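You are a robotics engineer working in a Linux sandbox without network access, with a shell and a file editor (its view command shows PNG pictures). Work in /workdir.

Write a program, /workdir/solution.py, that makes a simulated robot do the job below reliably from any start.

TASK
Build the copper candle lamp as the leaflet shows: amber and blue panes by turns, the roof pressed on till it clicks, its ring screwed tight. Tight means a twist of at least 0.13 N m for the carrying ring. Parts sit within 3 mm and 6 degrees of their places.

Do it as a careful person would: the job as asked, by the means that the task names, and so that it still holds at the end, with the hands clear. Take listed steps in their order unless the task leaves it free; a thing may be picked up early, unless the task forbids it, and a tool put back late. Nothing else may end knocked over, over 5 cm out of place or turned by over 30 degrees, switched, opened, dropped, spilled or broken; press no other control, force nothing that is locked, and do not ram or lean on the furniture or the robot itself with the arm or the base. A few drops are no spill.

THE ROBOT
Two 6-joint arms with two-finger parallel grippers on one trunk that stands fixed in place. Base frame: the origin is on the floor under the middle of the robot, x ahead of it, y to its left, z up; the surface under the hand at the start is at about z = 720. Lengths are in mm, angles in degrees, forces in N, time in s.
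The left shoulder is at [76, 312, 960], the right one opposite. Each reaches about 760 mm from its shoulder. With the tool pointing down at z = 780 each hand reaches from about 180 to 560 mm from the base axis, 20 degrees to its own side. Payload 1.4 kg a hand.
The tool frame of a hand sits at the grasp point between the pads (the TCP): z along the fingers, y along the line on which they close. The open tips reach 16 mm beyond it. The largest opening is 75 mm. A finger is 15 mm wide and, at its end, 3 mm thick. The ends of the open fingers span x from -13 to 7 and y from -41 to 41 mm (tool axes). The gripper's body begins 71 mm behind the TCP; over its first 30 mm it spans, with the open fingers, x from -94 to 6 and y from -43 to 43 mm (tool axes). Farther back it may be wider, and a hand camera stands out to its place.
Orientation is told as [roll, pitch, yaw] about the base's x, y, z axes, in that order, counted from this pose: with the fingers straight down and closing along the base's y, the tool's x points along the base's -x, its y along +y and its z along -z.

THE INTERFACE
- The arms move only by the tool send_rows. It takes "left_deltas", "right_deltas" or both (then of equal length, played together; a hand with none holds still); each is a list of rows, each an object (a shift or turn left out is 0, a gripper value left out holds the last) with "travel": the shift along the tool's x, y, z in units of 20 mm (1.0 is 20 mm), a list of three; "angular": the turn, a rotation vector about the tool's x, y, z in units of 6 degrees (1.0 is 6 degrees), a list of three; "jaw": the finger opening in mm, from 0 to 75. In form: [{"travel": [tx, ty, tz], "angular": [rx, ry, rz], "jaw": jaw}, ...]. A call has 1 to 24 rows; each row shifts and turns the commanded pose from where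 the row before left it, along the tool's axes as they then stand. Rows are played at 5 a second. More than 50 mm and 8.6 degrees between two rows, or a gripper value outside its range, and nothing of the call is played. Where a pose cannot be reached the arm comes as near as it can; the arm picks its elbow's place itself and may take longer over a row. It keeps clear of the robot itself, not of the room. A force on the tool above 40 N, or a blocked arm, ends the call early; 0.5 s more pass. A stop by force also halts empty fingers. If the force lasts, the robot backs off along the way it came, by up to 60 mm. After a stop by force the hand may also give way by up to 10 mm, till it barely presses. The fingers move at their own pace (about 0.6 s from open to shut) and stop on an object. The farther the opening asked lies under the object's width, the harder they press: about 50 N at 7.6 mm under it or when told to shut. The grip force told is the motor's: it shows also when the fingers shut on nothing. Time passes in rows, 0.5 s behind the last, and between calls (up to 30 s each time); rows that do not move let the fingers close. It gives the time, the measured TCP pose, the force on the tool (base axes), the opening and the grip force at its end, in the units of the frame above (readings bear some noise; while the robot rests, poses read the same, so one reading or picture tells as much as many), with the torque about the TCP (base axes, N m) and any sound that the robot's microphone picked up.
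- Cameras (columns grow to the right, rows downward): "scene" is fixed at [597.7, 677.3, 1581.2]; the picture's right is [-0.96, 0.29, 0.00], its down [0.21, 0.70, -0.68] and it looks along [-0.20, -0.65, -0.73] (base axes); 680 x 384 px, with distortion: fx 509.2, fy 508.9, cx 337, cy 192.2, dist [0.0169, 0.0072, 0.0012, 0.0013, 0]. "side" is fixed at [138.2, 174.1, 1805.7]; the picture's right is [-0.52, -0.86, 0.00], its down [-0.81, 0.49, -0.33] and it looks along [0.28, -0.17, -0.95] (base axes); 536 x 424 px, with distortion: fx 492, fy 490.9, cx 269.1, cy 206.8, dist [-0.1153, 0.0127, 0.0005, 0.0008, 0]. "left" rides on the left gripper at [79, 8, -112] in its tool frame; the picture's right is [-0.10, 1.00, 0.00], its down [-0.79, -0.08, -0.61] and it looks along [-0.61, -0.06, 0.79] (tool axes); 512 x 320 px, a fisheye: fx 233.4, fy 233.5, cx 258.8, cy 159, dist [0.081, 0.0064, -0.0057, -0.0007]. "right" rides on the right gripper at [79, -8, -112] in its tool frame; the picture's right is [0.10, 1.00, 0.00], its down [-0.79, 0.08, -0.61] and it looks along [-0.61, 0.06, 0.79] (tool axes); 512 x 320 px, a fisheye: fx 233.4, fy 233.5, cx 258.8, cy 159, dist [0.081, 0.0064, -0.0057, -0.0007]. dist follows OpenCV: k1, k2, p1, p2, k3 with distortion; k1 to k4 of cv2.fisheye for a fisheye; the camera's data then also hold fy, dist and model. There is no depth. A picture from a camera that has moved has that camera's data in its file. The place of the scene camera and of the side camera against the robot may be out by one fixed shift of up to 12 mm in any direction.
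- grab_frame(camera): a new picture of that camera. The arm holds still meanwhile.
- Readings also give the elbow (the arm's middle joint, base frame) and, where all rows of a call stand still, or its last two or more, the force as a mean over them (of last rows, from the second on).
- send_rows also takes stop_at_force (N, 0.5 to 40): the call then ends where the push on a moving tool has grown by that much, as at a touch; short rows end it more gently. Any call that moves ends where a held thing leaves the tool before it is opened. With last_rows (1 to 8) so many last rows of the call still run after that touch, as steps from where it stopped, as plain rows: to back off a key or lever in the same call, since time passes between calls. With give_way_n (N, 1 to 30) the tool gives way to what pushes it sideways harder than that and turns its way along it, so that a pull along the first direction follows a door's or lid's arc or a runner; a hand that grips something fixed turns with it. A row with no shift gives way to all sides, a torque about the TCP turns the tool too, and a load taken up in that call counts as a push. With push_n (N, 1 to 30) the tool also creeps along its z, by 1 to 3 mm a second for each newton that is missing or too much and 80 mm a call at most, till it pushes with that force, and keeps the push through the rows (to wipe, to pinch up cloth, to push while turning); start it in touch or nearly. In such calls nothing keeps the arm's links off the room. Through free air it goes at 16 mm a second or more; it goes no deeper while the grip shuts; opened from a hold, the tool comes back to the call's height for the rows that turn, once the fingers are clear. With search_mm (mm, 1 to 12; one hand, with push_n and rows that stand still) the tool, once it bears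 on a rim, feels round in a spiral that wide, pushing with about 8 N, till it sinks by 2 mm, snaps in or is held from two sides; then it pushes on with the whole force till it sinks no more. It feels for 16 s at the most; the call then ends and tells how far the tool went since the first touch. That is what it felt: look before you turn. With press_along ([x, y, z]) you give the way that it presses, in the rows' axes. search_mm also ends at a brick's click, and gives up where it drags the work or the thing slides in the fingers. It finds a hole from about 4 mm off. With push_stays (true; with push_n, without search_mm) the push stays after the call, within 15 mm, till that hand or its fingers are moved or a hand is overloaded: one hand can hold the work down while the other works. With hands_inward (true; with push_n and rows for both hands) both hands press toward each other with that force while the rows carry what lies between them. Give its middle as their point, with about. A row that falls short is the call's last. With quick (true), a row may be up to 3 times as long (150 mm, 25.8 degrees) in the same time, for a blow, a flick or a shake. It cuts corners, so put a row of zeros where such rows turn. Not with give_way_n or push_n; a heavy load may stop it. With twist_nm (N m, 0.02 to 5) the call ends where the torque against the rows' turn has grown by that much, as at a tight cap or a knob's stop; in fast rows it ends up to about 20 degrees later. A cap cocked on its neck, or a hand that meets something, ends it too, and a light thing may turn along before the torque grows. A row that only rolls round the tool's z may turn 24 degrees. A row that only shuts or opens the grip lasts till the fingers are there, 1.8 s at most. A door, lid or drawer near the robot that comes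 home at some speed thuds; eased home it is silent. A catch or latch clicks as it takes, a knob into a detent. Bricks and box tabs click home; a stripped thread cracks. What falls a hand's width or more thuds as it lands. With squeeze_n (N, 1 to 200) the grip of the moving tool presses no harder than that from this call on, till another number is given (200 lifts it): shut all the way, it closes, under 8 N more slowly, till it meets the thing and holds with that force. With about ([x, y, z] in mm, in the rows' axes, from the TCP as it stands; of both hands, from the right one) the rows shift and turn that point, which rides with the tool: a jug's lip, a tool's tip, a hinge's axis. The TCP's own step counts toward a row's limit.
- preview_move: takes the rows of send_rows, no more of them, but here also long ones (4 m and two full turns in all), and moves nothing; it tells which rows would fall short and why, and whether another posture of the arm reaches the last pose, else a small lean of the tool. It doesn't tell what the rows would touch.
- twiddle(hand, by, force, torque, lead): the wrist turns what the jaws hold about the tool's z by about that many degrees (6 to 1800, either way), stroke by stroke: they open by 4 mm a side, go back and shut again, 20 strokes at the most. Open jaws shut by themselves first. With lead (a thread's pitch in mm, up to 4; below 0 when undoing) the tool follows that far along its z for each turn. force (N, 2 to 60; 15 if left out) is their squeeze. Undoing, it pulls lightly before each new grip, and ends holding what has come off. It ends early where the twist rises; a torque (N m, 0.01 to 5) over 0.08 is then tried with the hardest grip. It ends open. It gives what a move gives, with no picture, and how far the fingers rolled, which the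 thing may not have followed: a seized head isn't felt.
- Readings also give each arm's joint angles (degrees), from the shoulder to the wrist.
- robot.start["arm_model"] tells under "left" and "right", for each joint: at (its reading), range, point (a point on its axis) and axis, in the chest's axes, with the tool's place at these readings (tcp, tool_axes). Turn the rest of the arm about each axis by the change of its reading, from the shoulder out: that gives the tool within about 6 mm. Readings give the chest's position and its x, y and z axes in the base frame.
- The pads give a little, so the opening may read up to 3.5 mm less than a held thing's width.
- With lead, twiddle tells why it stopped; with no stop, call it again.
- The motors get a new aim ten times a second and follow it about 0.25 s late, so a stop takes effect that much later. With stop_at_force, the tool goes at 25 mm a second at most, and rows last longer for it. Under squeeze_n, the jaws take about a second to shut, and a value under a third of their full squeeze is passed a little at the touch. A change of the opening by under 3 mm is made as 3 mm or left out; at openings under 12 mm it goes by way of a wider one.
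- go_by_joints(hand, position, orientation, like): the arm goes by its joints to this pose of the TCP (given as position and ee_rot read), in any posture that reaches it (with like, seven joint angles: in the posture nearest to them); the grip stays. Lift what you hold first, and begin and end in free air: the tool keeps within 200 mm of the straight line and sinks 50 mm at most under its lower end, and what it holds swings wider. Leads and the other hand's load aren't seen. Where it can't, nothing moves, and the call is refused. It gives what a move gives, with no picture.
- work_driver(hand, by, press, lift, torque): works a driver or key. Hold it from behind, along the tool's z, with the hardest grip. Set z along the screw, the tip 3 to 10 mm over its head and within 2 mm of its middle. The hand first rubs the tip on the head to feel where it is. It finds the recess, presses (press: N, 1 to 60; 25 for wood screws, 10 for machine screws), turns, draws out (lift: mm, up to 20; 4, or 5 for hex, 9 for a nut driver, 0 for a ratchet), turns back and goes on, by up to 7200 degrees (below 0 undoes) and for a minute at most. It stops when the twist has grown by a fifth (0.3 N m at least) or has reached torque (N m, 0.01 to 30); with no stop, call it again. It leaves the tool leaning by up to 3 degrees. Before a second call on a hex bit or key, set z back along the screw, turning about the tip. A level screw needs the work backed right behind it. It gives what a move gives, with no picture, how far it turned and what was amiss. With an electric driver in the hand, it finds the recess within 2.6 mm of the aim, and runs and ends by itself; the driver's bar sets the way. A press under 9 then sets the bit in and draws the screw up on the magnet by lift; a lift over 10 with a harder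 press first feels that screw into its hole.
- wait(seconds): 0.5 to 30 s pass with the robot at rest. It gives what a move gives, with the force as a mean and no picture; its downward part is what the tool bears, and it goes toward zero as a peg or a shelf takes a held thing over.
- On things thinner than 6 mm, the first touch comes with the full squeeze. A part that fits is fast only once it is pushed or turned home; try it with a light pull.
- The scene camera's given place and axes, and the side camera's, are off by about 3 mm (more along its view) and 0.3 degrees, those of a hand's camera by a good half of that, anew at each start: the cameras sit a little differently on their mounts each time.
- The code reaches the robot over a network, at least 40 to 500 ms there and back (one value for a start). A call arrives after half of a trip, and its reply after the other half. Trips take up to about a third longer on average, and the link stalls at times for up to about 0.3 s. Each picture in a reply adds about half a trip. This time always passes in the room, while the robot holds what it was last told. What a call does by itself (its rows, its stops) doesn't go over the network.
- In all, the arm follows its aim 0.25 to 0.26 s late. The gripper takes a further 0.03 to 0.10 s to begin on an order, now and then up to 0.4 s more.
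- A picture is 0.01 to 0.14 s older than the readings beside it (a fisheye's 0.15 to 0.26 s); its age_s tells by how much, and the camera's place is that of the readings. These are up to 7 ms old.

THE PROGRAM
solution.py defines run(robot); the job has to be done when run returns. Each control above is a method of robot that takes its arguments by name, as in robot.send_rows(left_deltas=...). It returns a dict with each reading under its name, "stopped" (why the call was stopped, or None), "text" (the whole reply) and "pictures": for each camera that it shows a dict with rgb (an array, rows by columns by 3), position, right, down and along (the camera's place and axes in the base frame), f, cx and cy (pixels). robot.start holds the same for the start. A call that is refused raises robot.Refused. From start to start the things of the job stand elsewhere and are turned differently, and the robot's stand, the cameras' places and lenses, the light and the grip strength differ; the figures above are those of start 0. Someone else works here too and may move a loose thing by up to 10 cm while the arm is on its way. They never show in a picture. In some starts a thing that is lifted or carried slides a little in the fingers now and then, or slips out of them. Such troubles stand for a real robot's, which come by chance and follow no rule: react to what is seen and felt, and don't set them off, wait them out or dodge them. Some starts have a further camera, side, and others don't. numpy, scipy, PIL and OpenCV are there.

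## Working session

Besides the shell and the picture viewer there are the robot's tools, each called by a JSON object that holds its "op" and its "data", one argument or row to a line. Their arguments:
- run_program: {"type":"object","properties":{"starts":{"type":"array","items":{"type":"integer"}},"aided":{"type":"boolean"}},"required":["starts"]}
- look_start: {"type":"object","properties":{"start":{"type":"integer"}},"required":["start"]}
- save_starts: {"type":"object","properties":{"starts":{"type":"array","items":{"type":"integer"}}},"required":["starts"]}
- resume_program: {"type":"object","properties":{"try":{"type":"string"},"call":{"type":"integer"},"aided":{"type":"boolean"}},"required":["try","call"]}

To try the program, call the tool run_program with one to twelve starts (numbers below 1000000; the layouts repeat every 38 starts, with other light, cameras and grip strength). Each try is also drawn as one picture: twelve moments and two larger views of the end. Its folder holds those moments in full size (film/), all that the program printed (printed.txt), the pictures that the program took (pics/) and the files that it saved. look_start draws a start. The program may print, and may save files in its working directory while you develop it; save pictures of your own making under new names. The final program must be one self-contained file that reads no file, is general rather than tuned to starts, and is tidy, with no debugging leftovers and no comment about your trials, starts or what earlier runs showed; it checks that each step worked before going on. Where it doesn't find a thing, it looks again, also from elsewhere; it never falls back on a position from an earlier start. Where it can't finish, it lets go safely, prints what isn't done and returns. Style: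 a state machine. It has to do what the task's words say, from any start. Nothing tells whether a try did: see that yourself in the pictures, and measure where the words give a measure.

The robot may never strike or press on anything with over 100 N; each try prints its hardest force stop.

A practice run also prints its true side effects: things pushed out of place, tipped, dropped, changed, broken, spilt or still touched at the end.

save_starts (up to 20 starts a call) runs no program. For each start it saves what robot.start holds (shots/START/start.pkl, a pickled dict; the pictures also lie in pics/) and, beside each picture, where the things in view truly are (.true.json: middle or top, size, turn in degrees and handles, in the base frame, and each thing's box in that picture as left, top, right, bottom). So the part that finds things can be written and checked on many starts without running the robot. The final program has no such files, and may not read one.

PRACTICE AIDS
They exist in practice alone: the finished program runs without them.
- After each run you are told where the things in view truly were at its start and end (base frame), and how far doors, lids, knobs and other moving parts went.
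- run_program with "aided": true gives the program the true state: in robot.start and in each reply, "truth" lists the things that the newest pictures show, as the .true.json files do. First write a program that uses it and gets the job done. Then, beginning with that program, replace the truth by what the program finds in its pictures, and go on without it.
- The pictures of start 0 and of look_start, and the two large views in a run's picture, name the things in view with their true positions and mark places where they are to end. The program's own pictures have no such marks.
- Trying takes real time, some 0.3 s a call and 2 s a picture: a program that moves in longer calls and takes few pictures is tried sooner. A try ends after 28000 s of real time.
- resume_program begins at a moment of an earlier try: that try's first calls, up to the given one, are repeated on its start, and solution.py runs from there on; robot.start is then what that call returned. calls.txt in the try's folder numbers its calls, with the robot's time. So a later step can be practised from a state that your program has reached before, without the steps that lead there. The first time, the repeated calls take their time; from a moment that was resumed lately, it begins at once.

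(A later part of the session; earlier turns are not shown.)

```bash
cd /workdir && cat src/f_plan.py
```

```text
# ---------------------------------------------------------------- planning

STANDOFF = shift(z=-55)
ALL_ROUND = range(0, 360, 15)
SLOTS = [turn(z=30 + 60 * k) @ shift(SLOT_APOTHEM, 0, PANE_SEAT) for k in range(6)]
MEETINGS = np.random.default_rng(0).uniform((300, -200, 830, 0, 0, -120), (480, 200, 1000, 110, 75, 120), (1500, 6))
FIRST_STROKE = 90
HANDY = 0.2
SHORTEST_SLIDE = 15


class Handling:
    """How a part is held and where it goes.

    grips are tool poses in the part's frame, seats its poses in the lamp's frame.
    lift takes it clear of where it stood; hover is the height over its seat at which it clears the posts,
    and entry the height at which it begins to go in.
    dip is how much farther the fingers feel their way before they shut.
    """

    def __init__(self, grips, width, squeeze, seats=(), lift=30, hover=30, entry=0.0, dip=0.0):
        self.grips, self.width, self.squeeze, self.seats = grips, width, squeeze, seats
        self.lift, self.hover, self.entry, self.dip = lift, hover, entry, dip
        self.gape = min(width + 20, 66)


def grips_at(point, yaws, leans):
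    """Tool poses, in a part's own frame, that bring the pads to either side of a point."""
    return [tool_pose(point, yaw, lean) @ shift(*-PAD) for yaw in yaws for lean in leans]


def grips_across(height, beside, asides, leans):
    """Grips from the side on a part's axis, for when it lies on the table."""
    return [shift(z=height) @ turn(z=aside) @ turn(x=-90) @ grip
            for aside in asides for grip in grips_at((0, 0, beside), (90, -90), leans)]


def grips_over_face(heights, leans):
    """Grips that bring the fingertips to a pane's two edges, just clear of either face."""
    return [shift(z=height) @ turn(z=face) @ turn(y=90) @ tool_pose((0, 0, 3 + abs(lean) / 8), yaw, lean) @ shift(*-TIP)
            for height, face, yaw, lean in itertools.product(heights, (0, 180), (0, 180), leans)]


def seats_at(height, step):
    return [shift(z=height) @ turn(z=yaw) for yaw in range(0, 360, step)]


POST_GRIPS = [turn(z=60 * k) @ grip for k in range(6) for grip in grips_at((POST_RADIUS, 0, 106), (0, 180), (0, 12, 24, 36))]
HANDLING = {
    FRAME: Handling(POST_GRIPS, 18, 60, lift=5),
    HOLDER: Handling(grips_at((0, 0, 41), ALL_ROUND, (-36, -20, 0, 18, 24, 30, 36, 46)), 30, 35, seats_at(HOLDER_SEAT, 5),
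                     hover=122, entry=FLOOR_HEIGHT - HOLDER_SEAT),
    CANDLE: Handling(grips_at((0, 0, 38), ALL_ROUND, (-36, -20, 0, 10, 18, 26, 34, 46)), 22, 30, seats_at(CANDLE_SEAT, 5),
                     hover=94, entry=HOLDER_SEAT + HOLDER_HEIGHT - CANDLE_SEAT),
    ROOF: Handling(grips_at((0, 0, 74), range(0, 360, 10), (0, 15, 25, 35, 45)), 28, 60, seats_at(ROOF_SEAT, 60),
                   entry=POST_TOP - ROOF_SEAT),
    ROOFED_FRAME: Handling(grips_at((0, 0, ROOF_SEAT + 75), range(0, 360, 10), (10, 17, 24)), 28, 60, lift=40),
    RING: Handling(grips_at((0, 0, EYE_CENTRE + 4), (0, 180), (10, 20, 30, 40)), 2 * EYE_WIRE, 40, seats_at(RING_SEAT, 10),
                   lift=42, entry=ROOF_SEAT + STUD_TOP - RING_SEAT),
    **{shape: Handling(grips_at((0, 0, PANE_HEIGHT - 8), (0, 180), (0, 8, 16, 24, 32)), PANE_WIDTH, 18,
                       lift=100, hover=114, entry=POST_TOP - PANE_SEAT) for shape in PANE.values()},
}
LYING = {
    HOLDER: Handling(grips_across(3, 0, (-16, 0, 16), range(-36, 37, 12)), 38, 35),
    CANDLE: Handling(grips_across(9, 3, (-16, 0, 16), range(-36, 37, 12)), 22, 30),
    RING: Handling(grips_across(1.5, 3, (-16, 0, 16), range(-48, 61, 12)), 22, 40),
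    **{shape: Handling(grips_over_face((19, 34, 49, 64, 79), range(-30, 46, 15)), PANE_WIDTH, 18, lift=45, dip=9)
       for shape in PANE.values()},
}
RING_BY_RIM = Handling(grips_at((0, 0, EYE_CENTRE), (90, 270), (10, 20, 30, 40)), 2 * (EYE_RADIUS + EYE_WIRE) - 1, 40, lift=46)

Plan = collections.namedtuple("Plan", "rating name arm grip seats meeting spot", defaults=(0,) + (None,) * 6)


def best_of(plans):
    return max([Plan(), *plans], key=lambda plan: plan.rating)


def handling_of(thing):
    return (LYING if thing.lying else HANDLING)[thing.shape]


def drop_height(shape, hand):
    """How high over its seat a part is let go: a pane as low as the fingertips stay above the posts."""
    return POST_TOP + 7 - apply(hand, TIP)[2] if shape in PANE.values() else 0


def comfort(arm, tools, free_space):
    """How well an arm passes through some poses, from 0 to 1; below zero if it can't."""
    joints = [arm.joints_for(tool) for tool in tools]
    margin = min(joint_margin(each) for each in joints) - 1
    if margin < 0:
        return margin
    room = np.min([free_space(each) for each in joints]) - 1
    if room < 0:
        return room
    untried = 1 - 0.8 * max(map(arm.shuns, tools))
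    return untried * np.sqrt(min(margin, 25) / 25 * min(room, 12) / 12) * np.cos(np.radians(joints[0][5]) / 3)


class Planner:
    """Chooses arms, grips and places."""

    def __init__(self, job):
        self.arms, self.room, self.things = list(job.arms.values()), job.room, job.room.things

    def rate_pick(self, arm, name):
        """A function that rates a grip on a thing where it stands."""
        thing = self.things[name]
        handling = handling_of(thing)
        free_space, when_shut = (arm.gauge(opening, ignore=(name,), alone=True) for opening in (handling.gape, handling.width - 4))

        def rate(grip):
            tool = thing.pose @ grip
            rating = comfort(arm, [tool, tool @ STANDOFF, shift(z=handling.lift) @ tool], free_space)
            return rating if rating > 0 and when_shut(arm.joints_for(tool)).min() > 0 else 0
        return rate

    def rate_place(self, arm, name):
        """A function that rates a grip and a seat for putting a part in."""
        frame, shape = self.things["frame"].pose, SHAPES[name]
        handling = HANDLING[shape]
        free_space, known = arm.gauge(handling.width + 8, ignore=(name,), alone=True), {}

        def rate(grip, seat):
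            hand = seat @ grip
            key = tuple(np.round(hand, 2).ravel())
            if key not in known:
                moves = [shift(z=z) for z in np.linspace(drop_height(shape, hand), handling.hover, 4)]
                if shape is RING:
                    moves += [turn(z=-share * FIRST_STROKE) for share in (0.5, 1)]
                between_posts = shape in (HOLDER, CANDLE) and abs(wrap(bearing(hand[:3, 1]), 60)) > 8
                known[key] = 0 if between_posts else max(comfort(arm, [frame @ move @ hand for move in moves], free_space), 0)
            return known[key]
        return rate

    def picks(self, name):
        """All the ways of picking a thing up."""
        grips = handling_of(self.things[name]).grips
        plans = [Plan(rating, name, arm, grip) for arm in self.arms
                 for grip, rating in zip(grips, map(self.rate_pick(arm, name), grips))]
        return [plan for plan in plans if plan.rating > 0]

    def fitting(self, name, seats):
        """The best way of taking a part to one of its seats."""
        rates = {arm: self.rate_place(arm, name) for arm in self.arms}

        def placing(arm, grip):
            return max(rates[arm](grip, seat) for seat in seats)

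        if not self.things[name].lying:
            return best_of(plan._replace(rating=plan.rating * placing(plan.arm, plan.grip), seats=seats)
                           for plan in self.picks(name))
        ends = (STANDING, PANE_FLIP) if name in RACK_SLOTS else (STANDING,)
        takes = {arm: [Plan(placing(arm, grip), name, arm, end @ grip) for grip in HANDLING[SHAPES[name]].grips for end in ends]
                 for arm in self.arms}
        plans = [plan._replace(rating=plan.rating * best_of(takes[plan.arm.other]).rating) for plan in self.picks(name)]
        for plan in sorted(plans, key=lambda plan: -plan.rating):
            meeting = self.meeting(plan, takes[plan.arm.other])
            if meeting:
                return plan._replace(seats=seats, meeting=meeting)
        return Plan()

    def meeting(self, pick, takes):
        """The giver's pose and the taker's grip for passing a part from hand to hand; None if there are none."""
        giver, taker = pick.arm, pick.arm.other
        gapes = LYING[SHAPES[pick.name]].gape, HANDLING[SHAPES[pick.name]].gape
        hand = hand_spheres(pick.grip, gapes[0])
        takes = [take for take in takes if take.rating > 0 and spheres_apart(hand, hand_spheres(take.grip, gapes[1])) > 4]
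        inward, choices = -np.sign(SHOULDER[giver.side][1]), []
        for *at, yaw, lean, roll in MEETINGS if takes else ():
            tool = tool_pose(at, inward * yaw, lean) @ turn(z=roll)
            margin = min(giver.margin(tool, tool @ STANDOFF), 25)
            for take in takes if margin > 8 else ():
                other = tool @ inverse(pick.grip) @ take.grip
                score = take.rating * min(margin, taker.margin(other, other @ STANDOFF) - 3) * (1300 - at[2])
                choices.append((score, tool, other, take.grip))
        distances = self.room.gauge()
        for score, tool, other, grip in sorted(choices, key=lambda choice: -choice[0]):
            both = giver.spheres(giver.joints_for(tool), gapes[0]), taker.spheres(taker.joints_for(other), gapes[1])
            if score > 0 and spheres_apart(*both) > 3 and all((distances(centres) - radii).min() > 35 for centres, radii in both):
                return tool, grip
        return None

    def pane(self, left):
        """The plan for the handiest pane of the colour that is due, rated by the hardest of all that are left."""
        filled = {round((bearing(self.things[name].place[:3, 3]) - 30) / 60) % 6: name for name in RACK_SLOTS if name not in left}
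        orders = [list(zip(left, order)) for order in itertools.permutations(set(range(6)) - set(filled))
                  if len({(k + ("blue" in name)) % 2 for k, name in [*zip(order, left), *filled.items()]}) == 1]
        plans = {(name, k): self.fitting(name, [SLOTS[k], SLOTS[k] @ turn(z=180)]) for name, k in set().union(*orders)}
        best = max(([plans[pair] for pair in order] for order in orders), key=lambda scheme: sorted(plan.rating for plan in scheme))
        due = best_of(plan for plan in best if SHAPES.get(plan.name) is SHAPES[left[0]])
        return due._replace(rating=min(plan.rating for plan in best))

    def part(self, left):
        """The plan for the first of the parts that are left."""
        if left[0] not in RACK_SLOTS:
            return self.fitting(left[0], HANDLING[SHAPES[left[0]]].seats)
        plan = self.pane([name for name in left if name in RACK_SLOTS])
        if self.can_slide(left) and plan.rating > 0:
            rating = min(plan.rating, self.outlook("roof"), self.outlook("ring"), 2 * HANDY)
            return plan._replace(rating=rating * 0.4 ** self.drawbacks())
        return plan

    @staticmethod
    def can_slide(left):
        """The frame is slid by a post, which the fingers can't get round once panes are in."""
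        return set(RACK_SLOTS) <= set(left)

    def outlook(self, name):
        """How well the handier arm could put a part in, wherever that part now stands."""
        handling = HANDLING[SHAPES[name]]
        return max(rate(grip, seat) for rate in (self.rate_place(arm, name) for arm in self.arms)
                   for grip in handling.grips for seat in handling.seats)

    def drawbacks(self):
        """Counts one if the lamp would stand too far off for either hand to turn its ring, and one if it would block that ring."""
        frame = self.things["frame"]
        far = max(np.linalg.norm((frame.centre - shoulder)[:2]) for shoulder in SHOULDER.values()) > 535
        frame.shape = ROOFED_FRAME
        blocked = best_of(self.picks("ring")).rating < HANDY
        frame.shape = FRAME
        return int(far) + int(blocked)

    def pressing(self):
        """The plan for pressing on the roof's knob: the wrist gives the least where the hand leans the least."""
        plan = best_of(pick._replace(rating=pick.rating * pick.grip[2, 2] ** 16) for pick in self.picks("frame"))
        if plan.arm is None:
            raise Trouble("no hand can press the roof on")
        return plan._replace(name="roof", seats=HANDLING[ROOF].seats)

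    def stroke(self, snug):
        """The arm, handling, grip and angle for the next turn of the ring; a snug one would slip in a grip on its rim."""
        ring, strokes = self.things["ring"].pose, []
        for arm, handling in itertools.product(self.arms, [HANDLING[RING]] + [RING_BY_RIM] * (not snug)):
            free_space = arm.gauge(handling.gape, ignore=("ring",), alone=True)
            for grip in handling.grips:
                rating, way = 1, gap(arm.pose, ring @ grip)[0]
                for angle in range(0, 181, 15):
                    tool = ring @ turn(z=-angle) @ grip
                    rating = min(rating, comfort(arm, [tool, shift(z=handling.lift) @ tool], free_space))
                    if rating > 0 and angle >= 30:
                        strokes.append((angle * rating / (200 + way), arm, handling, grip, angle))
        if not strokes:
            raise Trouble("no hand can turn the ring")
        return max(strokes, key=lambda stroke: stroke[0])[1:]

    # -- handier places

    def free_spots(self, shape, ignore=()):
        """Points of the table near the robot that have room for a shape, in mixed order but the cramped ones last."""
        spots = lattice(np.arange(max(self.room.front + 40, 280), 560, 20), np.arange(self.room.right + 110, 320, 20), (TABLE,))
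        spots = np.random.default_rng(0).permutation(spots)
        room = self.room.gauge(ignore=("table", *ignore))(spots + 10 * UP).min(0) - np.ptp(shape.hull, axis=0)[:2].max() / 2
        return spots[room > 15][np.argsort(-np.minimum(room[room > 15], 45), kind="stable")]

    def free_place(self, arm, like, further=()):
        """A pose over a free spot, as high and as tilted as another, to which an arm can bring its part; None if there is none."""
        shape, grip, free_space = arm.held.shape, inverse(arm.held.place), arm.gauge(arm.reading("opening") + 10)
        places = [shift(*spot[:2]) @ turn(z=yaw) @ shift(*-apply(like, shape.centre)[:2]) @ like
                  for spot in self.free_spots(shape) for yaw in (0, 45, -45)]
        return next((where for where in [*places, *further]
                     if comfort(arm, [where @ grip, shift(z=30) @ where @ grip], free_space) > 0.05), None)

    def moving(self, left):
        """A way of setting the next part down where it is handier."""
        if left[0] in RACK_SLOTS:
            return Plan()
        thing, picks = self.things[left[0]], self.picks(left[0])
        here, middle, best = thing.pose, thing.centre, Plan()
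        for spot, yaw in zip(self.free_spots(thing.shape, left[:1])[:25], itertools.cycle((0, 40, -40, 80, -80))):
            thing.pose = shift(*spot[:2]) @ turn(z=yaw) @ shift(*-middle[:2]) @ here
            rates = {arm: self.rate_pick(arm, left[0]) for arm in self.arms}
            plan = best_of(pick._replace(rating=pick.rating * rates[pick.arm](pick.grip), spot=thing.pose) for pick in picks)
            if plan.rating > best.rating:
                best = best_of([best, plan._replace(rating=plan.rating * self.part(left).rating)])
            if best.rating > HANDY:
                break
        thing.pose = here
        return best

    def frame_spots(self):
        """Free places that the frame can be slid to, the handiest first."""
        frame = self.things["frame"]
        here = frame.pose[:3, 3] * [1, 1, 0] + TABLE * UP
        others = {name: thing for name, thing in self.things.items() if frame not in (thing, thing.parent)}
        distances = solids_gauge([(thing.pose, thing.shape.solids) for thing in others.values()])
        spots = lattice(np.arange(max(self.room.front + 72, 290), 560, 8), np.arange(-200, 280, 8), (TABLE,))
        room = distances(np.linspace(here, spots, 15).reshape(-1, 3) + 10 * UP).reshape(15, -1)
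        free = (room[-1] > 92) & (room.min(0) > min(86, room[0, 0] - 1))
        far = {side: np.linalg.norm((spots - shoulder)[:, :2], axis=1) for side, shoulder in SHOULDER.items()}
        cost = np.maximum(far["left"] - 400, 0) + np.maximum(far["right"] - 510, 0) + 0.1 * np.linalg.norm(spots - here, axis=1)
        keep_off = 150 if frame.shape is FRAME else 200
        for name in others.keys() & {"holder", "candle", "ring"}:
            cost += np.maximum(keep_off - np.linalg.norm(spots - others[name].centre, axis=1), 0)
        yaw = bearing(frame.pose[:3, 0])
        places = [shift(*spot) @ turn(z=yaw + wrap(bearing(spot - SHOULDER["left"]) + 30 - yaw, 60))
                  for spot in spots[free][np.argsort(cost[free])][:60]]
        return [where for where in places if sum(gap(where, frame.pose)) > SHORTEST_SLIDE][:40:4]

    def sliding(self, left):
        """A way of sliding the frame to a handier place, rated by the plan for the next part from there.

        The roofed lamp is moved, by its knob, only if it stands in the way of taking the ring.
        """
        frame, taking = self.things["frame"], best_of(self.picks(left[0])).rating
        picks = self.picks("frame") if self.can_slide(left) or (left == ["ring"] and taking < HANDY / 2) else []
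        inside = [name for name, thing in self.things.items() if frame in (thing, thing.parent)]
        free_space = {arm: arm.gauge(HANDLING[frame.shape].gape, ignore=inside, alone=True) for arm in self.arms}
        here, best = frame.pose, Plan()
        for spot in self.frame_spots():
            way = [between(here, spot, share) for share in (0.3, 0.6, 1)] + [shift(z=30) @ spot]
            eases = (comfort(pick.arm, [each @ pick.grip for each in way], free_space[pick.arm]) for pick in picks)
            plan = best_of(pick._replace(rating=pick.rating * ease) for pick, ease in zip(picks, eases))
            if plan.rating > 0:
                frame.pose = spot
                rating = self.part(left).rating or 0.04 * bool(not taking and self.picks(left[0]))
                best = best_of([best, plan._replace(rating=rating, spot=spot)])
                frame.pose = here
                if best.rating > HANDY:
                    break
        return best
```

```bash
cd /workdir && cat src/e_scout.py
```

```text
# ---------------------------------------------------------------- finding the things

SURVEY_POSES = ((250, 200, -15, 0), (330, 140, 15, 15), (340, 170, -40, 15), (280, 30, -70, 5), (370, 40, -10, 20))
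TABLE_CORNERS = np.array([(190.0, -490.0), (730.0, 420.0)])
JUST_GRIPPED = (0.5, 0.5, 0.5, 1.5, 2, 1.5)
FROM_OTHER_HAND = (1.5, 1.5, 1.5, 4, 4, 4)
UNMOVED = (0.05,) * 6
SIDEWAYS = (0.05, 0.05, 0.05, 0.05, 1.5, 0.05)
LEVEL = (0.05, 0.05, 0.05, 2, 2, 0.05)
SLIPPED = (0.6, 3, 0.6, 0.8, 0.3, 1)
IN_RACK = (1, 1.5, 3, 4, 4, 1.2)
ASKEW = (1.5, 1.5, 1.5, 3, 3, 3)
ON_STUD = (0.3, 0.3, 6, 1, 1, 2)
SURE = 0.3


class Scout:
    """Finds the things on the table and keeps the room's record of them up to date."""

    def __init__(self, job):
        self.job, self.calibration, self.room, self.things = job, job.calibration, job.room, job.room.things
        self.detours = itertools.cycle(((0, 0, 0), (35, 30, 15), (-15, -35, -20)))

    def others(self, name):
        return [thing for other, thing in self.things.items() if other != name]

    def survey_views(self):
        """Views of the whole table, from other places each time."""
        views, detour = [], (*next(self.detours), 0)
        for arm in self.job.arms.values():
            arm.other.park()
            sign, free_space = np.sign(SHOULDER[arm.side][1]), arm.gauge(load=arm.held)
            for x, y, yaw, lean in np.add(SURVEY_POSES, detour):
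                tool = tool_pose((x, y * sign, 1000), yaw * sign, lean)
                if arm.margin(tool) > 0 and free_space(arm.joints_for(tool)).min() > 10:
                    arm.travel(tool, exactly=False)
                    views.append(arm.look())
        return views

    @staticmethod
    def close_view(target, earlier, arms, distance=220):
        """A view of a point, as unlike the earlier ones as can be, rather with a bent elbow; None if no arm gets one."""
        def novelty(choice):
            arm, tool = choice
            unlike = min([gap(tool, view.tool)[1] for view in earlier if view.side == arm.side],
                         default=90 - gap(tool, arm.pose)[1] / 2)
            return unlike - gap(tool, arm.pose)[0] / 50 - 40 * ramp(arm.joints_for(tool)[2], 42, 27)

        for asides, far in itertools.product(((0,), (-0.5, 0.5)), (distance, distance + 60, distance + 130)):
            choices = [(arm, tool) for arm in arms for tool in arm.viewpoints(target, far, asides=asides)]
            if choices:
                choices.sort(key=novelty, reverse=True)
                arm = choices[0][0]
                arm.other.park()
                arm.travel(*[tool for each, tool in choices if each is arm][:4], exactly=False)
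                return arm.look()
        return None

    @staticmethod
    def whole_frame(view, near, span):
        """The frame's pose from one view alone, if nearly all of it shows."""
        guesses = propose(colour_field([view], copper), FRAME, FRAME.rests, near[:2] - span, near[:2] + span, 6, 3)
        sightings = [Sighting(view, FRAME, guess, FREE, (10, 7, 5, 3, 2, 2)) for _, guess in guesses]
        sightings = [each for each in sightings if each.match > 0.6 and each.shown > 0.55 and tilt(each.pose) < 12]
        return max(sightings, key=lambda each: each.match * each.shown, default=None)

    def learn_from(self, view):
        sighting = self.whole_frame(view, self.calibration.frame()[:3, 3], 130)
        if sighting and gap(sighting.pose, self.calibration.frame())[0] > 25 and view.side in self.calibration.known:
            self.calibration.loosen_frame(50, sighting.pose)
        return bool(sighting) and self.calibration.learn(view, sighting)

    def calibrate(self, views):
        """Calibrates both arms on the frame; returns the further views taken for that."""
        first = [self.whole_frame(view, np.array([450.0, 0.0]), 250) for view in views]
        best = max(filter(None, first), key=lambda each: each.match * each.shown, default=None)
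        if not best:
            raise Trouble("the frame is nowhere to be seen")
        self.calibration.loosen_frame(50, best.pose)
        for view in sorted(views, key=lambda view: view is not best.view):
            self.learn_from(view)
        close = []
        for arm in reversed(self.job.arms.values()):
            arm.other.park()
            for _ in range(5):
                view = self.close_view(apply(self.calibration.frame(), FRAME.centre), close, [arm], 270)
                if view:
                    close.append(view)
                    self.learn_from(view)
        if len(self.calibration.known) < 2:
            raise Trouble("an arm could not be calibrated")
        self.room.add("frame", Thing(FRAME, self.calibration.frame()))
        return close

    def guesses(self, name, shape, field, corners, others):
        """Scores, poses and spreads that are worth trying for a thing; the candle stands until it has been handled."""
        rests = shape.rests[:1] if shape is CANDLE and name not in self.things else shape.rests
        distances = solids_gauge([(thing.pose, thing.shape.solids) for thing in others])
        clear = -100 if name == "rack" else min(np.ptp(shape.hull, axis=0)[:2]) / 2 - 4
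        found = [(*each, ON_TABLE) for rest in rests
                 for each in propose(field, shape, [rest], *corners, 4, 4, lambda spots: distances(spots + 5 * UP) > clear)]
        if name in RACK_SLOTS:
            found += [(score, self.things["rack"].pose @ shift(z=raised) @ slot, spread) for slot in self.free_slots(name)
                      for score, raised, spread in ((1.0, 0, IN_RACK), (0.9, RACK_TOP - RACK_FLOOR, ASKEW))]
            found += [(*propose_askew(field, shape, *corners), ASKEW)]
        return found

    @staticmethod
    def sightings(views, shape, guess, spread, count):
        """Fits of a shape in the nearest views that show it, the best first."""
        fits = (Sighting(view, shape, guess, spread) for view in sorted(views, key=lambda view: gap(view.camera, guess)[0]))
        return sorted(itertools.islice((fit for fit in fits if fit.shown > 0.4), count), key=lambda fit: -fit.match * fit.shown)

    def candidates(self, views, name, shape, corners):
        """Scores and sightings of a thing's likely poses, the best first; the candle's faint outline needs a close guess."""
        others = [thing for thing in self.others(name) if thing.parent is not self.things.get(name, False)]
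        hiding = [thing for thing in others if name != "rack" and not (name in RACK_SLOTS and thing.shape is RACK)]
        views, found = [view.without(hiding) for view in views], []
        field = colour_field(views, shape.colour, self.room.front if name in RACK_SLOTS else 0)
        for score, guess, spread in self.guesses(name, shape, field, corners, others):
            if shape is CANDLE:
                guess = next((each.pose for each in self.sightings(views, shape, guess, spread, 7)), guess)
            if sightings := self.sightings(views, racked_shape(shape.colour) if spread is IN_RACK else shape, guess, spread, 4):
                found.append((score * np.mean([each.match for each in sightings]), sightings[0]))
        return sorted(found, key=lambda each: -each[0])

    def find(self, name, views, corners):
        """Finds a thing in the views, adding close ones while in doubt; returns its pose or None."""
        shape = self.things[name].shape if name in self.things else SHAPES[name]
        if name == "rack":
            shape = racked_shape(blue, [slot for pane, slot in RACK_SLOTS.items()
                                        if "blue" in pane and (pane not in self.things or self.in_rack(pane))])
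        close, visited = [], []
        while True:
            found = self.candidates(views + close, name, shape, corners)
            score, best = found[0] if found else (0, None)
            rival = max((other for other, each in found if np.linalg.norm(apply(each.pose - best.pose, shape.centre)) > 8
                         or abs(each.pose[:3, 2] @ best.pose[:3, 2]) < 0.9), default=0)
            if len(visited) == 4 or (score > SURE and best.match > 0.5 and rival < 0.8 * score):
                needed = 0.4 if name not in self.things and rival < 0.7 * score else 0.5
                return best.pose if best and best.match > needed else None
            spots = [apply(each.pose, shape.centre) for other, each in found if other >= 0.6 * score]
            visited.append(min(spots, key=lambda spot: sum(np.linalg.norm(spot - earlier) < 40 for earlier in visited),
                               default=np.r_[corners.mean(0), TABLE]))
            close += filter(None, [self.close_view(visited[-1], close, self.job.arms.values())])

    def in_rack(self, name):
        return self.things[name].parent is self.things["rack"]

    def free_slots(self, name):
        """The rack's slots in which no other pane stands."""
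        taken = [thing.place for thing in self.others(name) if thing.parent is self.things["rack"]]
        return [slot for slot in RACK_SLOTS.values() if all(gap(slot, place)[0] > 20 for place in taken)]

    def table_front(self, views):
        """Where the grey table top begins."""
        xs = np.arange(150.0, 480.0, 3.0)
        floor = lattice(xs, np.arange(-220, 300, 8), (TABLE,)).reshape(len(xs), -1, 3)
        greys = seen = 0
        for view in views:
            view = view.without(self.things.values())
            pixels = view.pixels(apply(inverse(view.camera), floor))
            shown = sample(view.unhidden, pixels, cv2.BORDER_CONSTANT)
            greys = greys + (shown * (hue_saturation_value(sample(view.image, pixels))[1] < 0.2)).sum(1)
            seen = seen + shown.sum(1)
        rise = np.convolve(greys / (seen + 1), np.r_[np.ones(5), -np.ones(5)], "valid")
        nearest = min(thing.centre[0] for thing in self.things.values())
        return min(xs[5 + rise.argmax()], nearest) if rise.max() > 1.2 else nearest

    def survey(self):
        views = self.survey_views()
        views += self.calibrate(views)
        for name in ("roof", "rack", "holder", "ring", "candle"):
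            where = self.find(name, views, TABLE_CORNERS)
            if where is None:
                raise Trouble(f"the {name} is nowhere to be seen")
            self.room.add(name, Thing(SHAPES[name], where))
            if name == "rack":
                self.things.update({pane: Thing(SHAPES[pane], slot, self.things[name]) for pane, slot in RACK_SLOTS.items()})
        self.room.front, self.room.top = self.table_front(views), TABLE

    def search(self, name):
        """Looks for a thing round its last place, then on the whole table."""
        thing = self.things[name]
        if thing.parent is self.things["frame"] and self.mounted(name):
            return
        if self.in_rack(name):
            before = thing.pose
            self.search("rack")
            if gap(before, thing.pose)[0] > 8:
                return
        where = self.find(name, list(self.views_round(name, self.job.arms.values(), 280)), thing.centre[:2] + [[-130], [130]])
        if where is None:
            where = self.find(name, self.survey_views(), TABLE_CORNERS)
        if where is None:
            raise Trouble(f"the {name} is nowhere to be seen")
        if name == "frame":
            where = where @ turn(z=60 * round((bearing(thing.pose[:3, 0]) - bearing(where[:3, 0])) / 60))
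        if name in RACK_SLOTS and tilt(where) > 90:
            where = where @ PANE_FLIP
        thing.place, thing.parent = where, None
        for slot in self.free_slots(name) if name in RACK_SLOTS else ():
            if gap(self.things["rack"].pose @ slot, where)[0] < 6 and tilt(where) < 10:
                thing.place, thing.parent = slot, self.things["rack"]
        if name == "candle" and thing.lying:
            self.find_wick(thing)

    def find_wick(self, candle):
        """Turns the record of a lying candle end for end if the wick's thin line shows at its foot."""
        lines = np.zeros(2)
        for view in self.views_round("candle", self.job.arms.values(), 180, 4):
            self.sight(view, "candle", again=True)
            for k, end in enumerate((STANDING, CANDLE_FLIP)):
                wick = apply(inverse(view.camera) @ candle.pose @ end, np.outer(CANDLE_HEIGHT + np.arange(1.5, 5), UP))
                across = np.outer(np.arange(-4, 4.1, 0.5), unit(np.cross(wick[0], wick[-1])))
                profile = sample(view.image, view.pixels(wick[:, None] + across)).mean((0, 2))
                lines[k] += np.abs(2 * profile[3:-3] - profile[:-6] - profile[6:]).max()
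        if lines[1] > lines[0]:
            candle.pose = candle.pose @ CANDLE_FLIP

    def views_round(self, name, arms, distance, count=3):
        """Takes close views of a thing from several sides, one by one."""
        views = []
        while len(views) < count and (view := self.close_view(self.things[name].centre, views, arms, distance)):
            views.append(view)
            yield view

    def mounted(self, name):
        """Looks whether the ring or a pane sits on the lamp after all; a pane's check needs a clear view of the frame."""
        views = self.views_round(name, self.job.arms.values(), 200, 5)
        if name == "ring":
            return any(self.sight_ring(view) for view in views)
        clear = (view for view in views if self.sight(view, "frame", again=True).match > 0.45)
        return any(self.shows_seated(view, self.things[name]) for view in clear)

    def look_over(self, arm, name):
        """Has an arm's own camera sight a thing that may be hidden from it as the hand closes in."""
        for view in self.views_round(name, [arm], 200, 4):
            if self.sight(view, name, again=True).shown > 0.6:
                return

    def hiding(self, view, name):
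        """The things that may stand between the camera and a thing, or share its colour."""
        thing, eye = self.things[name], view.camera[:3, 3]
        depth = np.linalg.norm(thing.centre - eye)
        found = [other for other in self.others(name) if other is not thing.parent and not (thing.askew and other.shape is RACK)
                 and (np.linalg.norm(other.centre - eye) < depth or other.shape.colour is thing.shape.colour)]
        return found + [arm.held for arm in self.job.arms.values() if arm.held]

    def sight(self, view, name, turned=0, again=False):
        """Brings the record of a thing up to date from a view; it may have been turned clockwise.

        A thing that is looked at again keeps its record if too little of it shows.
        """
        thing, view = self.things[name], view.without(self.hiding(view, name))
        spread = IN_RACK if thing.parent else ASKEW if thing.askew else ON_TABLE
        guess = settled(thing.shape, thing.pose) if spread is ON_TABLE else thing.pose
        sighting = max((Sighting(view, thing.shape, guess @ turn(z=-yaw), spread, (9, 6, 4, 3, 2, 2))
                        for yaw in np.arange(0, turned + 1, 11)), key=lambda each: each.match)
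        if sighting.match > 0.45 and sighting.support > 14:
            thing.pose = sighting.pose
        elif not (again and (sighting.match > 0.2 or sighting.shown < 0.2)):
            raise Lost(name)
        return sighting

    @staticmethod
    def shows_seated(view, pane):
        """Whether a pane's top edge shows where it stands once the pane is home."""
        points = lattice((0,), np.linspace(-18, 18, 19), PANE_HEIGHT + np.arange(-4.5, 10.6, 0.5))
        pixels = view.pixels(apply(inverse(view.camera) @ pane.pose, points)).reshape(19, -1, 2)
        tint = pane.shape.edge_colour(np.log(sample(view.image, pixels) + 0.05) / 3) * 1.8
        return np.median(tint[:, :-6] - tint[:, 6:], axis=0).max() > 0.15

    def sight_ring(self, view, turned=0):
        """Brings the record of the ring on its stud up to date; tells whether it is there."""
        place = self.ring_on_stud(view, self.things["ring"].pose, turned)
        if place is not None:
            self.things["ring"].place = place
        return place is not None

    def ring_on_stud(self, view, guess, turned=0):
        """Sights the lamp; returns the ring's place on it, or None if it isn't there."""
        lamp = self.sight(view, "frame", turned).pose
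        guess = inverse(lamp) @ guess
        for yaws in ((0,), range(0, 180, 15)):
            guesses = [lamp @ shift(z=guess[2, 3]) @ turn(z=bearing(guess[:3, 0]) + yaw) for yaw in yaws]
            best = max((Sighting(view, RING, each, ON_STUD, (5, 4, 3, 2, 2)) for each in guesses), key=lambda each: each.support)
            if best.match > 0.5:
                place = inverse(lamp) @ best.pose
                return shift(z=place[2, 3]) @ turn(z=bearing(place[:3, 0]))
        return None

    def sight_cup(self, view):
        """Refines the lamp's place by the rim of the holder's cup, if that shows."""
        frame, holder = self.things["frame"], self.things["holder"]
        rim = Sighting(view.without(self.hiding(view, "holder")), CUP_RIM, holder.pose, LEVEL, (5, 4, 3, 2, 2))
        if rim.match > 0.65 and rim.shown > 0.4:
            frame.pose = shift(*(rim.pose - holder.pose)[:3, 3]) @ frame.pose

    @staticmethod
    def sight_across(view, arm):
        """Fits only where the held part shows across the fingers, so that it counts as the same camera sees the lamp."""
        arm.held.pose = Sighting(view, arm.held.shape, arm.held.pose, SIDEWAYS, (4, 3, 2, 2), arm.pose).pose

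    def sight_held(self, view, arm, spread=UNMOVED):
        """Brings the record of how a part sits in the hand up to date; it may have slid or swung between the pads.

        The candle hangs straight, and its outline would not tell a swing.
        """
        held, pads = arm.held, arm.pose @ shift(*PAD)
        view = view.without([thing for thing in self.things.values() if thing.shape.colour is held.shape.colour is copper])
        sighting = kept = Sighting(view, held.shape, held.pose, spread, (4, 3, 2, 2), pads)

        def slid(downs, swings, needed):
            swings, loose = ((0,), JUST_GRIPPED) if held.shape is CANDLE else (swings, np.maximum(spread, SLIPPED))
            guesses = [shift(z=-down) @ turn_about(pads[:3, 3], swing * pads[:3, 1]) @ held.pose
                       for down in downs for swing in swings]
            best = max((Sighting(view, held.shape, guess, loose, (8, 5, 3, 2, 2), pads) for guess in guesses),
                       key=lambda each: each.support)
            return best if best.match > max(sighting.match + 0.15, needed) else sighting

        if sighting.match < 0.85:
            sighting = slid((-5, 0, 3, 6), range(-14, 15, 7), 0.55)
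        if sighting.match < 0.6:
            sighting = slid(range(-24, 25, 6), range(-42, 43, 7), 0.75)
        if sighting is not kept or spread is not UNMOVED:
            held.pose = sighting.pose
        return sighting
```

```bash
cd /workdir && cat src/d_motion.py
```

```text
# ---------------------------------------------------------------- keeping clear

FINGER_EDGE = [(16, -8), (8, -15), (0, -22), (-10, -30), (-20, -40), (-30, -52), (-40, -70), (-50, -94)]
FINGER = np.array([(x, y, z) for z, back in FINGER_EDGE for y in (0, 3 + 0.28 * (16 - z))
                   for x in np.linspace(back, 6, int((6 - back) / 11) + 2)])
HAND_BODY = np.vstack([np.c_[lattice(np.linspace(-78, -10, 4), np.linspace(-30, 30, 4), (-80,)), np.full(16, 18)],
                       [(-44, 0, -115, 32), (-44, 0, -145, 32), (10, 0, -110, 22), (45, 0, -115, 22),
                        (80, -10, -120, 24), (80, 10, -120, 24)]])
PAD, TIP = np.array([-3.0, 0.0, 7.0]), np.array([-1.0, 0.0, 16.0])
OPEN = 75.0
TRAIL = 2.0
WRIST_GUARD = 27.0
TRUNK = [block((-500, 160), (-450, 450), (850, 895)), block((-500, 130), (-450, 450), (0, 895))]
BODY_GUARD = [block((-500, 176), (-450, 450), (850, 900))] + [cylinder(70, 900, 1040, x, y) for x, y, _ in SHOULDER.values()]


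def hand_spheres(tool, opening, load=None):
    """Centres and radii of spheres that cover a hand and its load."""
    finger = FINGER + [0, opening / 2, 0]
    bare = np.vstack([finger, finger * [1, -1, 1]] + ([apply(load.place, load.shape.hull)] if load else []))
    return apply(tool, np.vstack([HAND_BODY[:, :3], bare])), np.r_[HAND_BODY[:, 3], np.zeros(len(bare))]


def spheres_apart(one, other):
    """The gap between two sets of spheres; all but the fingers are to keep some room to spare."""
    sizes = one[1][:, None] + other[1]
    return (cdist(one[0], other[0]) - sizes - 12 * (sizes > 0)).min()


def solids_gauge(groups):
    """A function that gives each point's distance to the nearest of some (pose, solids) groups."""
    frames = np.array([inverse(where) for where, solids in groups for _ in solids])
    solids = np.vstack([solids for _, solids in groups])
    turns, shifts = frames[:, :3, :3].transpose(0, 2, 1), frames[:, None, :3, 3]
    return lambda points: solid_distances(points @ turns + shifts, solids).min(0)


def settled(shape, where):
    """The nearest pose in which a shape rests on the table."""
    rests = [rest @ turn(z=yaw) for rest, _ in shape.rests for yaw in (0, 180)]
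    rest = max(rests, key=lambda rest: rest[2, :3] @ where[2, :3])
    turned = (where @ inverse(rest))[:2, :2]
    level = turn(z=np.degrees(np.arctan2(turned[1, 0] - turned[0, 1], turned.trace()))) @ rest
    return shift(*(apply(where, shape.centre) - apply(level, shape.centre))[:2], TABLE) @ level


class Thing:
    """A shape at a place, which counts from the thing that it sits in, if any."""

    def __init__(self, shape, place, parent=None):
        self.shape, self.place, self.parent = shape, place, parent

    @property
    def pose(self):
        return self.parent.pose @ self.place if self.parent else self.place

    @pose.setter
    def pose(self, where):
        self.place = inverse(self.parent.pose) @ where if self.parent else where

    @property
    def centre(self):
        return apply(self.pose, self.shape.centre)

    @property
    def askew(self):
        """A pane that stands in no slot may have come to rest in any way."""
        return self.shape in PANE.values() and self.parent is None

    @property
    def lying(self):
        return tilt(self.pose) > 20


class Room:
    """What is known to stand on the table, and the bounds of the space that is known to be free."""

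    def __init__(self):
        self.things, self.missing = {}, set()
        self.right, self.left, self.front, self.back = -305.0, 400.0, 360.0, 560.0
        self.top = TABLE + POST_TOP + 10

    def add(self, name, thing):
        """Records a thing as it was laid out, with the table free round it."""
        self.things[name] = thing
        self.widen(np.inf)

    def widen(self, step):
        """Moves the bounds out, by a step at most, toward leaving each thing its room; tells whether they moved."""
        before = self.right, self.left, self.back
        outline = np.vstack([apply(thing.pose, thing.shape.hull) for thing in self.things.values()])
        right = min(outline[:, 1].min() - 15, *(thing.centre[1] - 85 for thing in self.things.values()))
        self.right = np.clip(right, self.right - step, self.right)
        self.left = np.clip(outline[:, 1].max() + 80, self.left, self.left + step)
        self.back = max(self.back, outline[:, 0].max())
        return not np.allclose(before, (self.right, self.left, self.back), atol=1)

    def gauge(self, ignore=()):
        """A function that gives each point's distances to the nearest bound and to the nearest thing."""
        sides = [block((170, 2000), (-2000, self.right), (0, 2000)), block((180, 2000), (self.left, 2000), (0, TABLE + 160))]
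        table = [] if "table" in ignore else [block((170, 2000), (-2000, 2000), (0, self.top))]
        leaflet = shift(self.back, 0, TABLE) @ turn(y=33), [block((0, 500), (-2000, 2000), (-50, 340))]
        things = [(thing.pose, thing.shape.solids) for name, thing in self.things.items() if name not in ignore]
        gauges = solids_gauge([(np.eye(4), sides + table), leaflet]), solids_gauge([(np.eye(4), TRUNK), *things])
        return lambda points: np.array([distances(points) for distances in gauges])


class Arm:
    """One arm, commanded in calibrated poses.

    The first joint has play: play is how far its motor stands ahead of the arm, lead how far it is aimed ahead.
    mishaps are the poses at which something went wrong lately.
    """

    def __init__(self, job, side):
        self.job, self.side = job, side
        self.held = self.held_name = self.held_width = None
        self.play = self.lead = 0.0
        self.aim_joints, self.mishaps = self.joints, []

    def reading(self, name):
        return self.job.reply[f"{self.side}_{name}"]

    @property
    def joints(self):
        joints = solve_joints(self.side, read_pose(self.job.reply, self.side))
        joints[0] -= self.play
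        return joints

    @property
    def pose(self):
        return self.job.calibration.tool(self.side, self.joints)

    @property
    def aim(self):
        return self.job.calibration.tool(self.side, self.aim_joints)

    @property
    def other(self):
        return self.job.arms["left" if self.side == "right" else "right"]

    def joints_for(self, tool):
        return self.job.calibration.joints_for(self.side, tool)

    def margin(self, *tools):
        return min(joint_margin(self.joints_for(tool)) for tool in tools)

    def spheres(self, joints, opening, load=None):
        """Centres and radii of spheres that cover the arm, its hand and the load."""
        links, tool = arm_chain(self.side, joints + self.job.calibration.errors(self.side)[:6] + sag(joints))
        links = np.vstack([np.linspace(links[0], links[1], 5)[2:], np.linspace(links[1], links[2], 8)[1:], links[3:]])
        centres, radii = hand_spheres(tool, opening, load)
        return np.vstack([links, centres]), np.r_[np.full(len(links), 34.0), radii]

    def gauge(self, opening=None, load=None, ignore=(), alone=False):
        """A function that gives the free space to the bounds, the things and the robot at given joint angles.

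        Alone, the other arm is parked.
        The robot keeps its wrists well apart and its hands off its body, so these count with more room.
        """
        opening = self.reading("opening") if opening is None else opening
        distances, guard, other = self.job.room.gauge(ignore), solids_gauge([(np.eye(4), BODY_GUARD)]), self.other
        centres, radii = other.spheres(other.joints_for(other.parking) if alone else other.joints, OPEN, other.held)
        keep = (radii > 0) | (np.arange(len(radii)) % 5 == 0)
        centres, radii = centres[keep], radii[keep]
        hand, hand_sizes = hand_spheres(np.eye(4), opening)

        def free_space(joints):
            points, sizes = self.spheres(joints, opening, load)
            to_arm = cdist(points, centres) - radii - sizes[:, None] - 15
            to_wrists = to_arm - WRIST_GUARD * (radii > 30) - WRIST_GUARD * (sizes > 30)[:, None]
            to_body = guard(apply(forward(self.side, joints), hand)) - hand_sizes
            return np.r_[(distances(points) - sizes).min(1), min(to_arm.min(), max(min(to_wrists.min(), to_body.min()), 0))]
        return free_space

    def shuns(self, tool):
        """How near a pose is to that of a mishap, from 0 to 1."""
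        return max((ramp(sum(gap(tool, mishap)), 45, 15) for mishap in self.mishaps), default=0)

    # -- moving

    def resume(self):
        """Lets the next move count from where the arm is instead of where it was aimed."""
        self.aim_joints, self.lead = self.joints, self.play

    def follow(self, path, **options):
        """Plays a list of joint angles, one row each; returns why it stopped, if it did."""
        for first in range(0, len(path), 24):
            motors = [self.aim_joints + np.eye(6)[0] * self.lead]
            for joints in path[first:first + 24]:
                if abs(joints[0] - self.aim_joints[0]) > 0.01:
                    self.lead = np.copysign(HEADING_PLAY, joints[0] - self.aim_joints[0])
                self.aim_joints = joints
                motors.append(joints + np.eye(6)[0] * self.lead)
            tools = [forward(self.side, joints) for joints in motors]
            steps = [inverse(a) @ b for a, b in zip(tools, tools[1:])]
            rows = [{"travel": list(step[:3, 3] / 20), "angular": list(turn_vector(step) / 6)} for step in steps]
            stopped = self.send(rows, [joints[0] for joints in motors], **options)
            if stopped:
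                return stopped
        return None

    def send(self, rows, headings=(), **options):
        heading, self.play = self.joints[0], 0.0
        self.job.reply = self.job.robot.send_rows(**{self.side + "_deltas": rows}, **options)
        self.job.sounds.update(re.findall("[a-z]+", self.job.reply.get("heard") or ""))
        stopped = self.job.reply["stopped"] or next((key for key in self.job.reply if "out of reach" in key), None)
        motor = self.joints[0]
        for passed in [] if stopped else [each for each in headings if abs(each - motor) > 0.5]:
            heading = np.clip(heading, passed - HEADING_PLAY, passed + HEADING_PLAY)
        self.play = np.clip(motor - heading, -HEADING_PLAY, HEADING_PLAY)
        if stopped:
            self.resume()
            self.other.resume()
        self.check_hold()
        return stopped

    def glide(self, *goals, speed=60.0, spin=25.0, rest=0, **options):
        """Moves on straight lines from the last aim through the goals."""
        path, last = [], self.aim
        for goal in goals:
            length, angle = gap(last, goal)
            count = int(np.ceil(max(5 * length / speed, 5 * angle / spin, 1)))
            path += [self.joints_for(between(last, goal, (k + 1) / count)) for k in range(count)]
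            last = goal
        if min(joint_margin(joints) for joints in path) < min(0, joint_margin(self.aim_joints)) - 1.5:
            raise Trouble(f"the {self.side} arm can't reach along its line")
        return self.follow(path + path[-1:] * rest, **options)

    def stretch(self, a, b, step, angle):
        """Joint angles from a to b, with the hand's points at most a step apart."""
        ends = [forward(self.side, a + share * (b - a)) for share in np.linspace(0, 1, 7)]
        length, turned = np.max([gap(p, q) for p, q in zip(ends, ends[1:])], axis=0) * 6.3
        count = int(np.ceil(max(length / step, turned / angle, 1)))
        return [a + (b - a) * (k + 1) / count for k in range(count)]

    def route(self, goal, free_space, wanted):
        """Corner points (joint angles) of a free way to the goal: straight, or up and over; None if there is none."""
        start, end = self.joints, self.joints_for(goal)
        ends = [(forward(self.side, joints), free_space(joints) - 1.5) for joints in (start, end)]
        shunned, verdicts = max(0.3, self.shuns(self.pose), self.shuns(goal)) + 0.1, {}

        def free(joints):
            tool = forward(self.side, joints)
            needed = np.min([room + 0.1 * max(sum(gap(tool, at)) - 15, 0) for at, room in ends], axis=0)
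            return np.all(free_space(joints) >= np.minimum(needed, wanted)) and self.shuns(tool) < shunned

        def passable(a, b):
            key = (tuple(a), tuple(b))
            if key not in verdicts:
                steps = self.stretch(a, b, 10, 4)
                verdicts[key] = all(free(joints) for joints in steps[::4] + steps)
            return verdicts[key]

        def corners(joints):
            tool = forward(self.side, joints)
            inward = unit((SHOULDER[self.side] - tool[:3, 3]) * [1, 1, 0])
            moves = [up * UP + back * inward + aside * np.cross(UP, inward) for up in (30, 70, 120, 180, 240)
                     for back in (0, 40, 90, 150) for aside in (0, -70, 70)]
            found = [solve_joints(self.side, shift(*move) @ tool) for move in moves]
            return [joints] + [each for each in found if joint_margin(each) > 1.5]

        def length(way):
            return sum(np.linalg.norm((b - a) * [1, 1, 1, 0.5, 0.5, 0.3]) + 3 * np.any(a != b) for a, b in zip(way, way[1:]))

        if passable(start, end):
            return [start, end]
        ways = sorted(([start, a, b, end] for a in corners(start) for b in corners(end)), key=length)
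        neutral = np.array([-25.0 * np.sign(SHOULDER[self.side][1]), 0, 85, 70, 0, 0])
        ways = ways[:600] + [[start, a, neutral, b, end] for _, a, b, _ in ways[:600]]
        for way in ways:
            legs = list(zip(way, way[1:]))
            if all(passable(a, b) for a, b in legs[:1] + legs[:0:-1]):
                return way
        return None

    def travel(self, *goals, exactly=True):
        """Goes to the first of some poses to which there is a free way.

        Unless it has to get there exactly, it may stay where the robot holds it back from its other arm or its body.
        """
        free_space = self.gauge(load=self.held)
        way = next(filter(None, (self.route(goal, free_space, wanted) for wanted in (22, 10) for goal in goals)), None)
        if way is None:
            raise Trouble(f"the {self.side} arm finds no free way")
        step, angle = (22, 6) if self.held else (32, 7.5)
        path = [joints for a, b in zip(way, way[1:]) for joints in self.stretch(a, b, step, angle)]
        self.resume()
        if self.follow(path + path[-1:]) and (exactly or self.job.reply["stopped"]):
            raise Trouble(f"the {self.side} arm was stopped on its way")

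    @property
    def parking(self):
        """Where the hand is out of the other's way, as far out as the room allows."""
        at = np.array([290, 370 if self.side == "left" else max(self.job.room.right + 80, -350), 1030])
        return tool_pose(at, bearing(at - SHOULDER[self.side]), 10)

    @property
    def parked(self):
        return gap(self.pose, self.parking)[0] < 25

    def park(self):
        if not self.parked:
            self.travel(self.parking)

    def press(self, force, rows=2, **options):
        """Pushes straight down; with search_mm it feels round for the way in."""
        self.send([{}] * rows, push_n=force, press_along=list(-self.pose[2, :3]), **options)
        self.resume()

    def lift_off(self, height=25):
        """Rises from what the hand has pressed on; only in free air does it show where the arm is aimed."""
        self.glide(shift(z=height) @ self.aim, rest=1)
        self.resume()

    def nudge(self, move, speed=45.0):
        """Makes a move (base frame); a short one counts from the aim, which friction holds a little off the hand."""
        short = max(gap(move @ self.pose, self.pose)[0], gap(self.aim, self.pose)[0]) < 10
        goal = between(self.aim, move @ self.aim, 0.7) if short else shift(z=-TRAIL) @ move @ self.pose
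        if self.glide(goal, speed=speed, rest=2):
            raise Trouble(f"the {self.side} arm was stopped")

    def twist(self, axis, angle, step, **options):
        """Turns clockwise about an upright axis while pressing lightly down; tells how far it went."""
        self.resume()
        start = self.pose
        path = [self.joints_for(turn_about(axis, (0, 0, -each)) @ start) for each in np.arange(step, angle + 0.1, step)]
        self.follow(path, push_n=4, press_along=list(-start[2, :3]), **options)
        self.resume()
        return -turn_vector(self.pose @ inverse(start))[2]

    # -- gripping

    def jaws(self, opening, squeeze=200):
        self.send([{"jaw": float(opening)}], squeeze_n=squeeze)
        return self.reading("opening")

    def close_on(self, handling):
        """Shuts the fingers; tells whether they stopped at the part's width."""
        return -min(5, handling.width / 2) < self.jaws(0, handling.squeeze) - handling.width < 3

    def hold(self, name, where):
        """Records a part as held; the fingers have brought its axis to their middle."""
        place = inverse(self.pose) @ where
        on_axis = apply(place, apply(inverse(place), PAD) * UP)
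        self.held = Thing(SHAPES[name], shift(y=-on_axis[1]) @ place, self)
        self.held_name, self.held_width = name, self.reading("opening")

    def release(self, by=10):
        self.held = self.held_name = None
        self.jaws(min(self.reading("opening") + by, OPEN))
        self.resume()

    def check_hold(self):
        """Notices a part that has left the fingers, and records it as missing below the hand."""
        if self.held and self.reading("opening") < max(self.held_width - 6, self.held_width / 2):
            name, room = self.held_name, self.job.room
            room.things[name] = Thing(self.held.shape, settled(self.held.shape, self.held.pose))
            room.missing.add(name)
            self.held = self.held_name = None
            raise Trouble(f"the {name} has slipped out of the fingers")

    # -- looking

    def look(self):
        picture = self.job.robot.grab_frame(camera=self.side)["pictures"][self.side]
        return View(self.side, picture, self.job.calibration, self.play)

    @property
    def eye(self):
        """The camera's place in the tool's frame."""
        return self.job.calibration.mount(self.side)[:3, 3]

    def viewpoints(self, target, distance, leans=(0, 10, 20, 30, 40), asides=(0,)):
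        """Free poses from which the camera sees a point past the fingertips, in the picture's middle or aside."""
        free_space, line = self.gauge(load=self.held), bearing(target - SHOULDER[self.side])
        tools = [tool_pose(target, line + yaw, lean) @ shift(*-self.eye - distance * unit(np.array([-0.35, aside, 0.937])))
                 for yaw, lean, aside in itertools.product(range(-90, 91, 15), leans, asides)]
        return [tool for tool in tools
                if self.margin(tool) > 3 and free_space(self.joints_for(tool)).min() > 20 and not self.shuns(tool)]
```

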